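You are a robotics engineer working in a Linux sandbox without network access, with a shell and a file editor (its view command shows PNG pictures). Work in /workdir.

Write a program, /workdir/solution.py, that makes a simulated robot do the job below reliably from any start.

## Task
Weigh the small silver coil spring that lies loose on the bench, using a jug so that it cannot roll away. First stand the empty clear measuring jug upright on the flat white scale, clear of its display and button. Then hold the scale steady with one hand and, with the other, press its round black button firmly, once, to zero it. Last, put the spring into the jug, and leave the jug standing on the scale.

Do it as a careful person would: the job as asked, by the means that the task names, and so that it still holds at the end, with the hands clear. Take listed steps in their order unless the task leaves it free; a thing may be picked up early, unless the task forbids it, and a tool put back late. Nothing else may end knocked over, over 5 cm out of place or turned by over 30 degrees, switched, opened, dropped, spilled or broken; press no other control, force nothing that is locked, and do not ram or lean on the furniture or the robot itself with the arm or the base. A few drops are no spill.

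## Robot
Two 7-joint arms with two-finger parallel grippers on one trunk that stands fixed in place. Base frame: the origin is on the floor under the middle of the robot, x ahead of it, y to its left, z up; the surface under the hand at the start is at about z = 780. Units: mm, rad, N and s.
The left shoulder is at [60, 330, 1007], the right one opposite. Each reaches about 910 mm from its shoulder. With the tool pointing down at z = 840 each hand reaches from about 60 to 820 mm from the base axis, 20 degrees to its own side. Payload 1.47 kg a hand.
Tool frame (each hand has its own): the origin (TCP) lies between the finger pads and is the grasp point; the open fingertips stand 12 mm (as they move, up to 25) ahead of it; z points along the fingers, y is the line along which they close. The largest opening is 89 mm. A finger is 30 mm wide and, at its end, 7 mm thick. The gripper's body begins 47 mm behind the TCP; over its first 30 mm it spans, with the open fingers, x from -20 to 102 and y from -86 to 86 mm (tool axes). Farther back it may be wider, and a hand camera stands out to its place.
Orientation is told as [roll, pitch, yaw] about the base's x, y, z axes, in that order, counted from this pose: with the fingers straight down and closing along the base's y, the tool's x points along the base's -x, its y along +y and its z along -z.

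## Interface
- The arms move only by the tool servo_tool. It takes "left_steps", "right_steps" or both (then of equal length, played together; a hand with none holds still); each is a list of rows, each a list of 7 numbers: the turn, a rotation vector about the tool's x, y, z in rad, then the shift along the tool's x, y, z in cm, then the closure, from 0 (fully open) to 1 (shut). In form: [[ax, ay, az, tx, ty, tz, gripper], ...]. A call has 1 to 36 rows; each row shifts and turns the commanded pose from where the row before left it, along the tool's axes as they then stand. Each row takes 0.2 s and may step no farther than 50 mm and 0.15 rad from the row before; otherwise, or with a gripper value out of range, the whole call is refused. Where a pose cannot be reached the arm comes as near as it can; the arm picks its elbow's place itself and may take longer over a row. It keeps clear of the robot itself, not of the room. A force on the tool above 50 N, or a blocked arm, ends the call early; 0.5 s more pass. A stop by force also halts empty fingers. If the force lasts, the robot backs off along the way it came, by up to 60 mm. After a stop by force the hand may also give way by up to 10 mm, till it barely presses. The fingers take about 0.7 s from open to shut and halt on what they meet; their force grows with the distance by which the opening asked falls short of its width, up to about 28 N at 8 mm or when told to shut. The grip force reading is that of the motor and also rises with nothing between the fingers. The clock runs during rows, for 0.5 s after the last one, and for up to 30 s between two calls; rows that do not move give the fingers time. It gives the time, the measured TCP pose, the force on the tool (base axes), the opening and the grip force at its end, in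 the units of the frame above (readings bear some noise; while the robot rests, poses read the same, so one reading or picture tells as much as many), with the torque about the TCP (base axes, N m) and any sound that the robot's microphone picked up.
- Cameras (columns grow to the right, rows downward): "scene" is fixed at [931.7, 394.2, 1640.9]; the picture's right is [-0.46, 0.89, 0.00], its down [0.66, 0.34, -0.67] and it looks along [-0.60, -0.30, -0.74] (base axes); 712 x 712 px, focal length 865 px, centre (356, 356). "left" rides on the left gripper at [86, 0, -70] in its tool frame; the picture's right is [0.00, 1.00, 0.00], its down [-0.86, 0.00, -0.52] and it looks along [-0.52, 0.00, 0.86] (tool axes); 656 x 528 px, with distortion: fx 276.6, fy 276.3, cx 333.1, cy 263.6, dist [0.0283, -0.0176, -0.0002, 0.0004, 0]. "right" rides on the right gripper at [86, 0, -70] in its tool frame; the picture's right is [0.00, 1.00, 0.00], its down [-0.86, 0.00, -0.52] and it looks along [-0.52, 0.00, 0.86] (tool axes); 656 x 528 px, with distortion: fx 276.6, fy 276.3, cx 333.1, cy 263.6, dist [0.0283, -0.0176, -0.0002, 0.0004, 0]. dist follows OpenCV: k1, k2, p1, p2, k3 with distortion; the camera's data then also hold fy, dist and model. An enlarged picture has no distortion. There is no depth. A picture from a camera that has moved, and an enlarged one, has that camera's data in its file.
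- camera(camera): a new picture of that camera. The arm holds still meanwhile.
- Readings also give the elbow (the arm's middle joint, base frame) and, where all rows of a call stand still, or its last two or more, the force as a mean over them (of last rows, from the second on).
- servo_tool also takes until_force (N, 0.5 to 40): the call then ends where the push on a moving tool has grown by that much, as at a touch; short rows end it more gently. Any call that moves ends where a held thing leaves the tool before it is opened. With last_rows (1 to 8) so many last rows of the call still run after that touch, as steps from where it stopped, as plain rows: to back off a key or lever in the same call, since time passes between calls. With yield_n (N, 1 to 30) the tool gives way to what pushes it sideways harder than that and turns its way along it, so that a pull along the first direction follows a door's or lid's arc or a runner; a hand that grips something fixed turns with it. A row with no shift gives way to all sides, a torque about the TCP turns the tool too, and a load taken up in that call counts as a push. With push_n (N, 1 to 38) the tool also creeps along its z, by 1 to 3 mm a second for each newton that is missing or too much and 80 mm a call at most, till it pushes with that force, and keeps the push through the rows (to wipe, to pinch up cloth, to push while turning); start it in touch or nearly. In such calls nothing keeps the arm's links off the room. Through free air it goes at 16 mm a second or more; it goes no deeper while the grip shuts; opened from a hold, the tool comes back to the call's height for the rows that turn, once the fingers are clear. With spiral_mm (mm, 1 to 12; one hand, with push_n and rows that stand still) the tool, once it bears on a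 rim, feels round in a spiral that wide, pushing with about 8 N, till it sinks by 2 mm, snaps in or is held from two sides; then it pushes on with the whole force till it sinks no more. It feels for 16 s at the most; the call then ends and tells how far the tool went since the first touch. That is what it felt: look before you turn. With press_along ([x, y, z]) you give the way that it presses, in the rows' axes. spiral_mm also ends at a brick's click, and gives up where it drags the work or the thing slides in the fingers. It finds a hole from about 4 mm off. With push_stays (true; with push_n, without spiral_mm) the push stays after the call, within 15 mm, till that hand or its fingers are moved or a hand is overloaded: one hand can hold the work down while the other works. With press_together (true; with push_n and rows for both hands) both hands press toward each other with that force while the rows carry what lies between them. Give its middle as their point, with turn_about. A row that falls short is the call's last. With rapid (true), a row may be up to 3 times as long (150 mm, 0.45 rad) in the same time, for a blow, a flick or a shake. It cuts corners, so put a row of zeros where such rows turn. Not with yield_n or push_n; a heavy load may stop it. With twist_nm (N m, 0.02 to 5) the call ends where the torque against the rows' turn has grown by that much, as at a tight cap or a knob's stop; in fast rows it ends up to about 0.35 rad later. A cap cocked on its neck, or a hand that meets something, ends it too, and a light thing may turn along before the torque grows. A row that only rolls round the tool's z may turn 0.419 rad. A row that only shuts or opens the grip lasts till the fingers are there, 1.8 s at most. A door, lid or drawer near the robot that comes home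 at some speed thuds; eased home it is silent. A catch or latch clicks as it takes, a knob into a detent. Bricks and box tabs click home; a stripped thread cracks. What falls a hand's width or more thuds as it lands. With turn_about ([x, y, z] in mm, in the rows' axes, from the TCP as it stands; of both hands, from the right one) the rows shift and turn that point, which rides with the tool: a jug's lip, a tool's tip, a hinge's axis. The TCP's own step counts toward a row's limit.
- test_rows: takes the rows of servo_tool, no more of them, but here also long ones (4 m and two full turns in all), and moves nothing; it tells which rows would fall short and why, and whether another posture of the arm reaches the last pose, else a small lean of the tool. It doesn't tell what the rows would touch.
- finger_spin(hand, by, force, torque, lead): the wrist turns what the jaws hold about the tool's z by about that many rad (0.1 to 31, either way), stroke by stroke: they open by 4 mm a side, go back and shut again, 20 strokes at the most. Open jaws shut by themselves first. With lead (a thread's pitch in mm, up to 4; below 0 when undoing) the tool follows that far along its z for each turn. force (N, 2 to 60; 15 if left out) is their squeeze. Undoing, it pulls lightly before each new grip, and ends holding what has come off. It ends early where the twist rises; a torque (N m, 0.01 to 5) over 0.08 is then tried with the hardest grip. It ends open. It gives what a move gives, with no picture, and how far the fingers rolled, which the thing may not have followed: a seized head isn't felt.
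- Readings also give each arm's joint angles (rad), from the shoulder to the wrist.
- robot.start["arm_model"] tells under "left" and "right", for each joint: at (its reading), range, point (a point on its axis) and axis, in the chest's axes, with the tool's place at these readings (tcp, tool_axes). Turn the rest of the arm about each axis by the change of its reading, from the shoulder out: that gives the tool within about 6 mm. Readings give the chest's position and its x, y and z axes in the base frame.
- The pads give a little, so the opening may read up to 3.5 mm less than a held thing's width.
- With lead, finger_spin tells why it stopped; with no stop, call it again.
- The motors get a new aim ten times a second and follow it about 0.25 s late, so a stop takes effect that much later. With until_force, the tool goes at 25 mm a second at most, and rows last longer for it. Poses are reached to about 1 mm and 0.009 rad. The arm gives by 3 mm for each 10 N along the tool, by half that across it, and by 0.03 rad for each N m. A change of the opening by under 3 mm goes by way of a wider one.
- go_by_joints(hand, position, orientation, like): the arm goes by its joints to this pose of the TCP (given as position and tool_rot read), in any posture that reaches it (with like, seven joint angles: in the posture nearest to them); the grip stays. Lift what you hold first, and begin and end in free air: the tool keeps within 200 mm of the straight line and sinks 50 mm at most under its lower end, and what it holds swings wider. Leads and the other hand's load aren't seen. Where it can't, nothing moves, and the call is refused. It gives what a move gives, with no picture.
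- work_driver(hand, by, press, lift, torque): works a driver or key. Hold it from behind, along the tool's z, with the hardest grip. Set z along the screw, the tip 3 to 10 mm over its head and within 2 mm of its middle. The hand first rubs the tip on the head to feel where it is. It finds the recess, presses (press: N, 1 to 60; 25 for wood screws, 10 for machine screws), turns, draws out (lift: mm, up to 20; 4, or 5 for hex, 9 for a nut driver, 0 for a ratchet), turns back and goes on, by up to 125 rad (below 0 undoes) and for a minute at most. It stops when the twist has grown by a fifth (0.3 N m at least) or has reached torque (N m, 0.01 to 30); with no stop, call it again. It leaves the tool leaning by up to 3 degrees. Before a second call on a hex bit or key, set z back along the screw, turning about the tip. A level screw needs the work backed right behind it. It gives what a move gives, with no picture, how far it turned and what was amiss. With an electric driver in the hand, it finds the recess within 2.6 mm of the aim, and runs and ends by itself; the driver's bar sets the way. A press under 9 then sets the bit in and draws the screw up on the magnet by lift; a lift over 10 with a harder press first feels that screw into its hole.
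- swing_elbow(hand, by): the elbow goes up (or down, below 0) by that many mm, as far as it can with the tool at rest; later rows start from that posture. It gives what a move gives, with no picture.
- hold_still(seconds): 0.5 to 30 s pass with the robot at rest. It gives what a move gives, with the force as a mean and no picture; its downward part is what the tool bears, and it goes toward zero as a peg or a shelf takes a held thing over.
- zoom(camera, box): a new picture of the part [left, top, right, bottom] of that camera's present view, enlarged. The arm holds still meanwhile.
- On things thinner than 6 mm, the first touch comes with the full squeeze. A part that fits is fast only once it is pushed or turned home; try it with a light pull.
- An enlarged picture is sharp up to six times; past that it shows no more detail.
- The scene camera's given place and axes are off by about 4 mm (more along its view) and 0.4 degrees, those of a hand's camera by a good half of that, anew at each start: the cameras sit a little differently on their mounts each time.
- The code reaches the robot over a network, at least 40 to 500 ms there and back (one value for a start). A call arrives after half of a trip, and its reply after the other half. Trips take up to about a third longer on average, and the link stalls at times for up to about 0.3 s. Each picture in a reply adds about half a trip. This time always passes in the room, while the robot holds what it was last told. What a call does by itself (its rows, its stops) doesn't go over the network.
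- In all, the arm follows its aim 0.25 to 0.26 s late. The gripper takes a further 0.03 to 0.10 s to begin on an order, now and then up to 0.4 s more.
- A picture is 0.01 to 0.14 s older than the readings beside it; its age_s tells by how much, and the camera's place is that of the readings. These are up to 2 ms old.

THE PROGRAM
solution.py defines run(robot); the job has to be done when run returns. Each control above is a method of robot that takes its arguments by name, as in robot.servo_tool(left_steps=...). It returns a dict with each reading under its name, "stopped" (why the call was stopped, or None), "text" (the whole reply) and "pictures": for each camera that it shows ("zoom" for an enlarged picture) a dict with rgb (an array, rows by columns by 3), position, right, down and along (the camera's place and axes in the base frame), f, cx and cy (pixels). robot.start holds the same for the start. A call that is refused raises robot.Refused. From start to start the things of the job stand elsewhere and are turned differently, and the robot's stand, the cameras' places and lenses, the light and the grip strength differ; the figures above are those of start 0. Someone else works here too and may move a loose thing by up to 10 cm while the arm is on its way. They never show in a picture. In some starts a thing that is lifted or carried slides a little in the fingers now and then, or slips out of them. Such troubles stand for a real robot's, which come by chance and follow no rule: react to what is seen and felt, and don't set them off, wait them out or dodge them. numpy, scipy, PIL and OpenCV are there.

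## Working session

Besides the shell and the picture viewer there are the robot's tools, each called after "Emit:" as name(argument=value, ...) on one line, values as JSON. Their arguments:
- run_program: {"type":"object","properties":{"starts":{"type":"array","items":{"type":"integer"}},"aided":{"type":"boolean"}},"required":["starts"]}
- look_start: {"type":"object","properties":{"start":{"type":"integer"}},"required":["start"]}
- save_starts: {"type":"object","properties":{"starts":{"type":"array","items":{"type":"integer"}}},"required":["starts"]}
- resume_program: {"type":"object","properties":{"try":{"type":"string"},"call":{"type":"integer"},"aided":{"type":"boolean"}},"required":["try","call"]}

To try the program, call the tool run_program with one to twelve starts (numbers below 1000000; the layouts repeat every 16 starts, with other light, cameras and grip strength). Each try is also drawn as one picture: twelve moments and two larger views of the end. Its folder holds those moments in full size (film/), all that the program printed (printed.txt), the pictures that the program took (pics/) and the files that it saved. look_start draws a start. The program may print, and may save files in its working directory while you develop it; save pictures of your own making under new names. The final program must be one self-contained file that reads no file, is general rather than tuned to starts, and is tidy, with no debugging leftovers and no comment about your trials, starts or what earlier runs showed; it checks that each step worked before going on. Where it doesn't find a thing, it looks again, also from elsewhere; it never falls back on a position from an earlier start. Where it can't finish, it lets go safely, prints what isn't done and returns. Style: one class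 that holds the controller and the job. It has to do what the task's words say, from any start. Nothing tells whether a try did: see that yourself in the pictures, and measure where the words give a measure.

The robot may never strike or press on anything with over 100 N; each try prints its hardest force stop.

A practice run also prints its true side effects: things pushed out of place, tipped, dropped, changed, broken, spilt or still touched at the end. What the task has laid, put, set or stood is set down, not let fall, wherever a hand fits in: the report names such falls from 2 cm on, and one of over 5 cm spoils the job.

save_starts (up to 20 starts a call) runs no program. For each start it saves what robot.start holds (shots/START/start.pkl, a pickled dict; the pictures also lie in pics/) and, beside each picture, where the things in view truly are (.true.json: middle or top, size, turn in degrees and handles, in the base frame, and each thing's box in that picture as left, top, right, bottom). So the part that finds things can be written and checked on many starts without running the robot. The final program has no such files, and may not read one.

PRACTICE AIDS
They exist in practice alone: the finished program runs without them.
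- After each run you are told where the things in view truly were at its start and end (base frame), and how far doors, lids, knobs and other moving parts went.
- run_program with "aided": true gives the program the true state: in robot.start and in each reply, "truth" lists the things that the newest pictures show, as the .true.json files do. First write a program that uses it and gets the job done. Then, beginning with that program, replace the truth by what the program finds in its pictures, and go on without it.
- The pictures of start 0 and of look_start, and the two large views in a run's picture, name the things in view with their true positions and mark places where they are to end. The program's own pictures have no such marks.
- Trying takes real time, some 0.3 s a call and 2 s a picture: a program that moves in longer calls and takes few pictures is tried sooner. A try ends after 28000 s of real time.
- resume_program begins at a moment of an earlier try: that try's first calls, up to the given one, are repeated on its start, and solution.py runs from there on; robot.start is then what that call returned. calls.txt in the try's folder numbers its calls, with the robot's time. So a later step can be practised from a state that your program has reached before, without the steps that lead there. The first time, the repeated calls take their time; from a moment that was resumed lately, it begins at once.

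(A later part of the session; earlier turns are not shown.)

View /workdir/m.png

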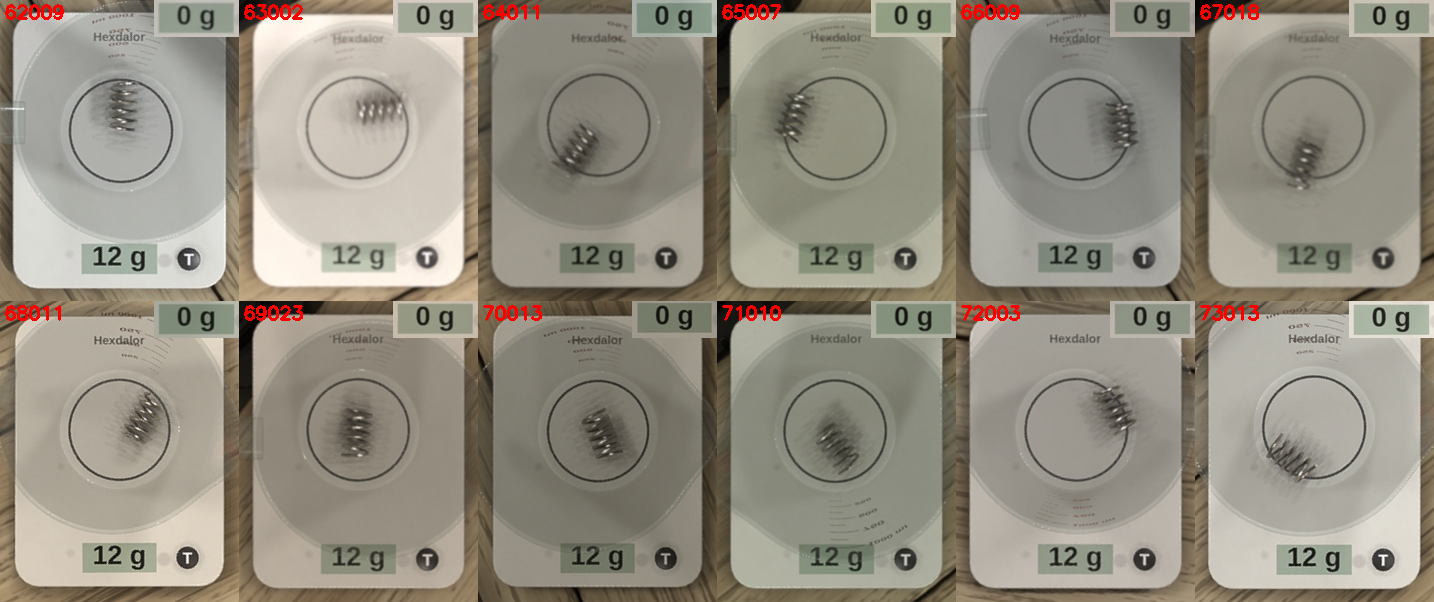

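```bash
cd /workdir; md5sum solution.py runs/04[23]*/solution.py | cut -c1-32 | uniq -c; grep -nE "open\(|pickle|truth|PROBE|_log|sleep|TODO|trial" solution.py; grep -n "^class \|^def run\|print(" solution.py; cat runs/04[23]*/printed.txt | sort | uniq -c
```

```text
     25 17ee3dcc34582bb1592c8c56da0dc693
737:class Job:
1451:                print(f"{step.__name__}: {setback}")
1466:        print("Not done: " + "; ".join(undone) if undone else "Done.")
1469:def run(robot):
     24 Done.
      1 place_jug: the jug has slid down in the fingers
      4 place_jug: the jug is no longer where it was
```

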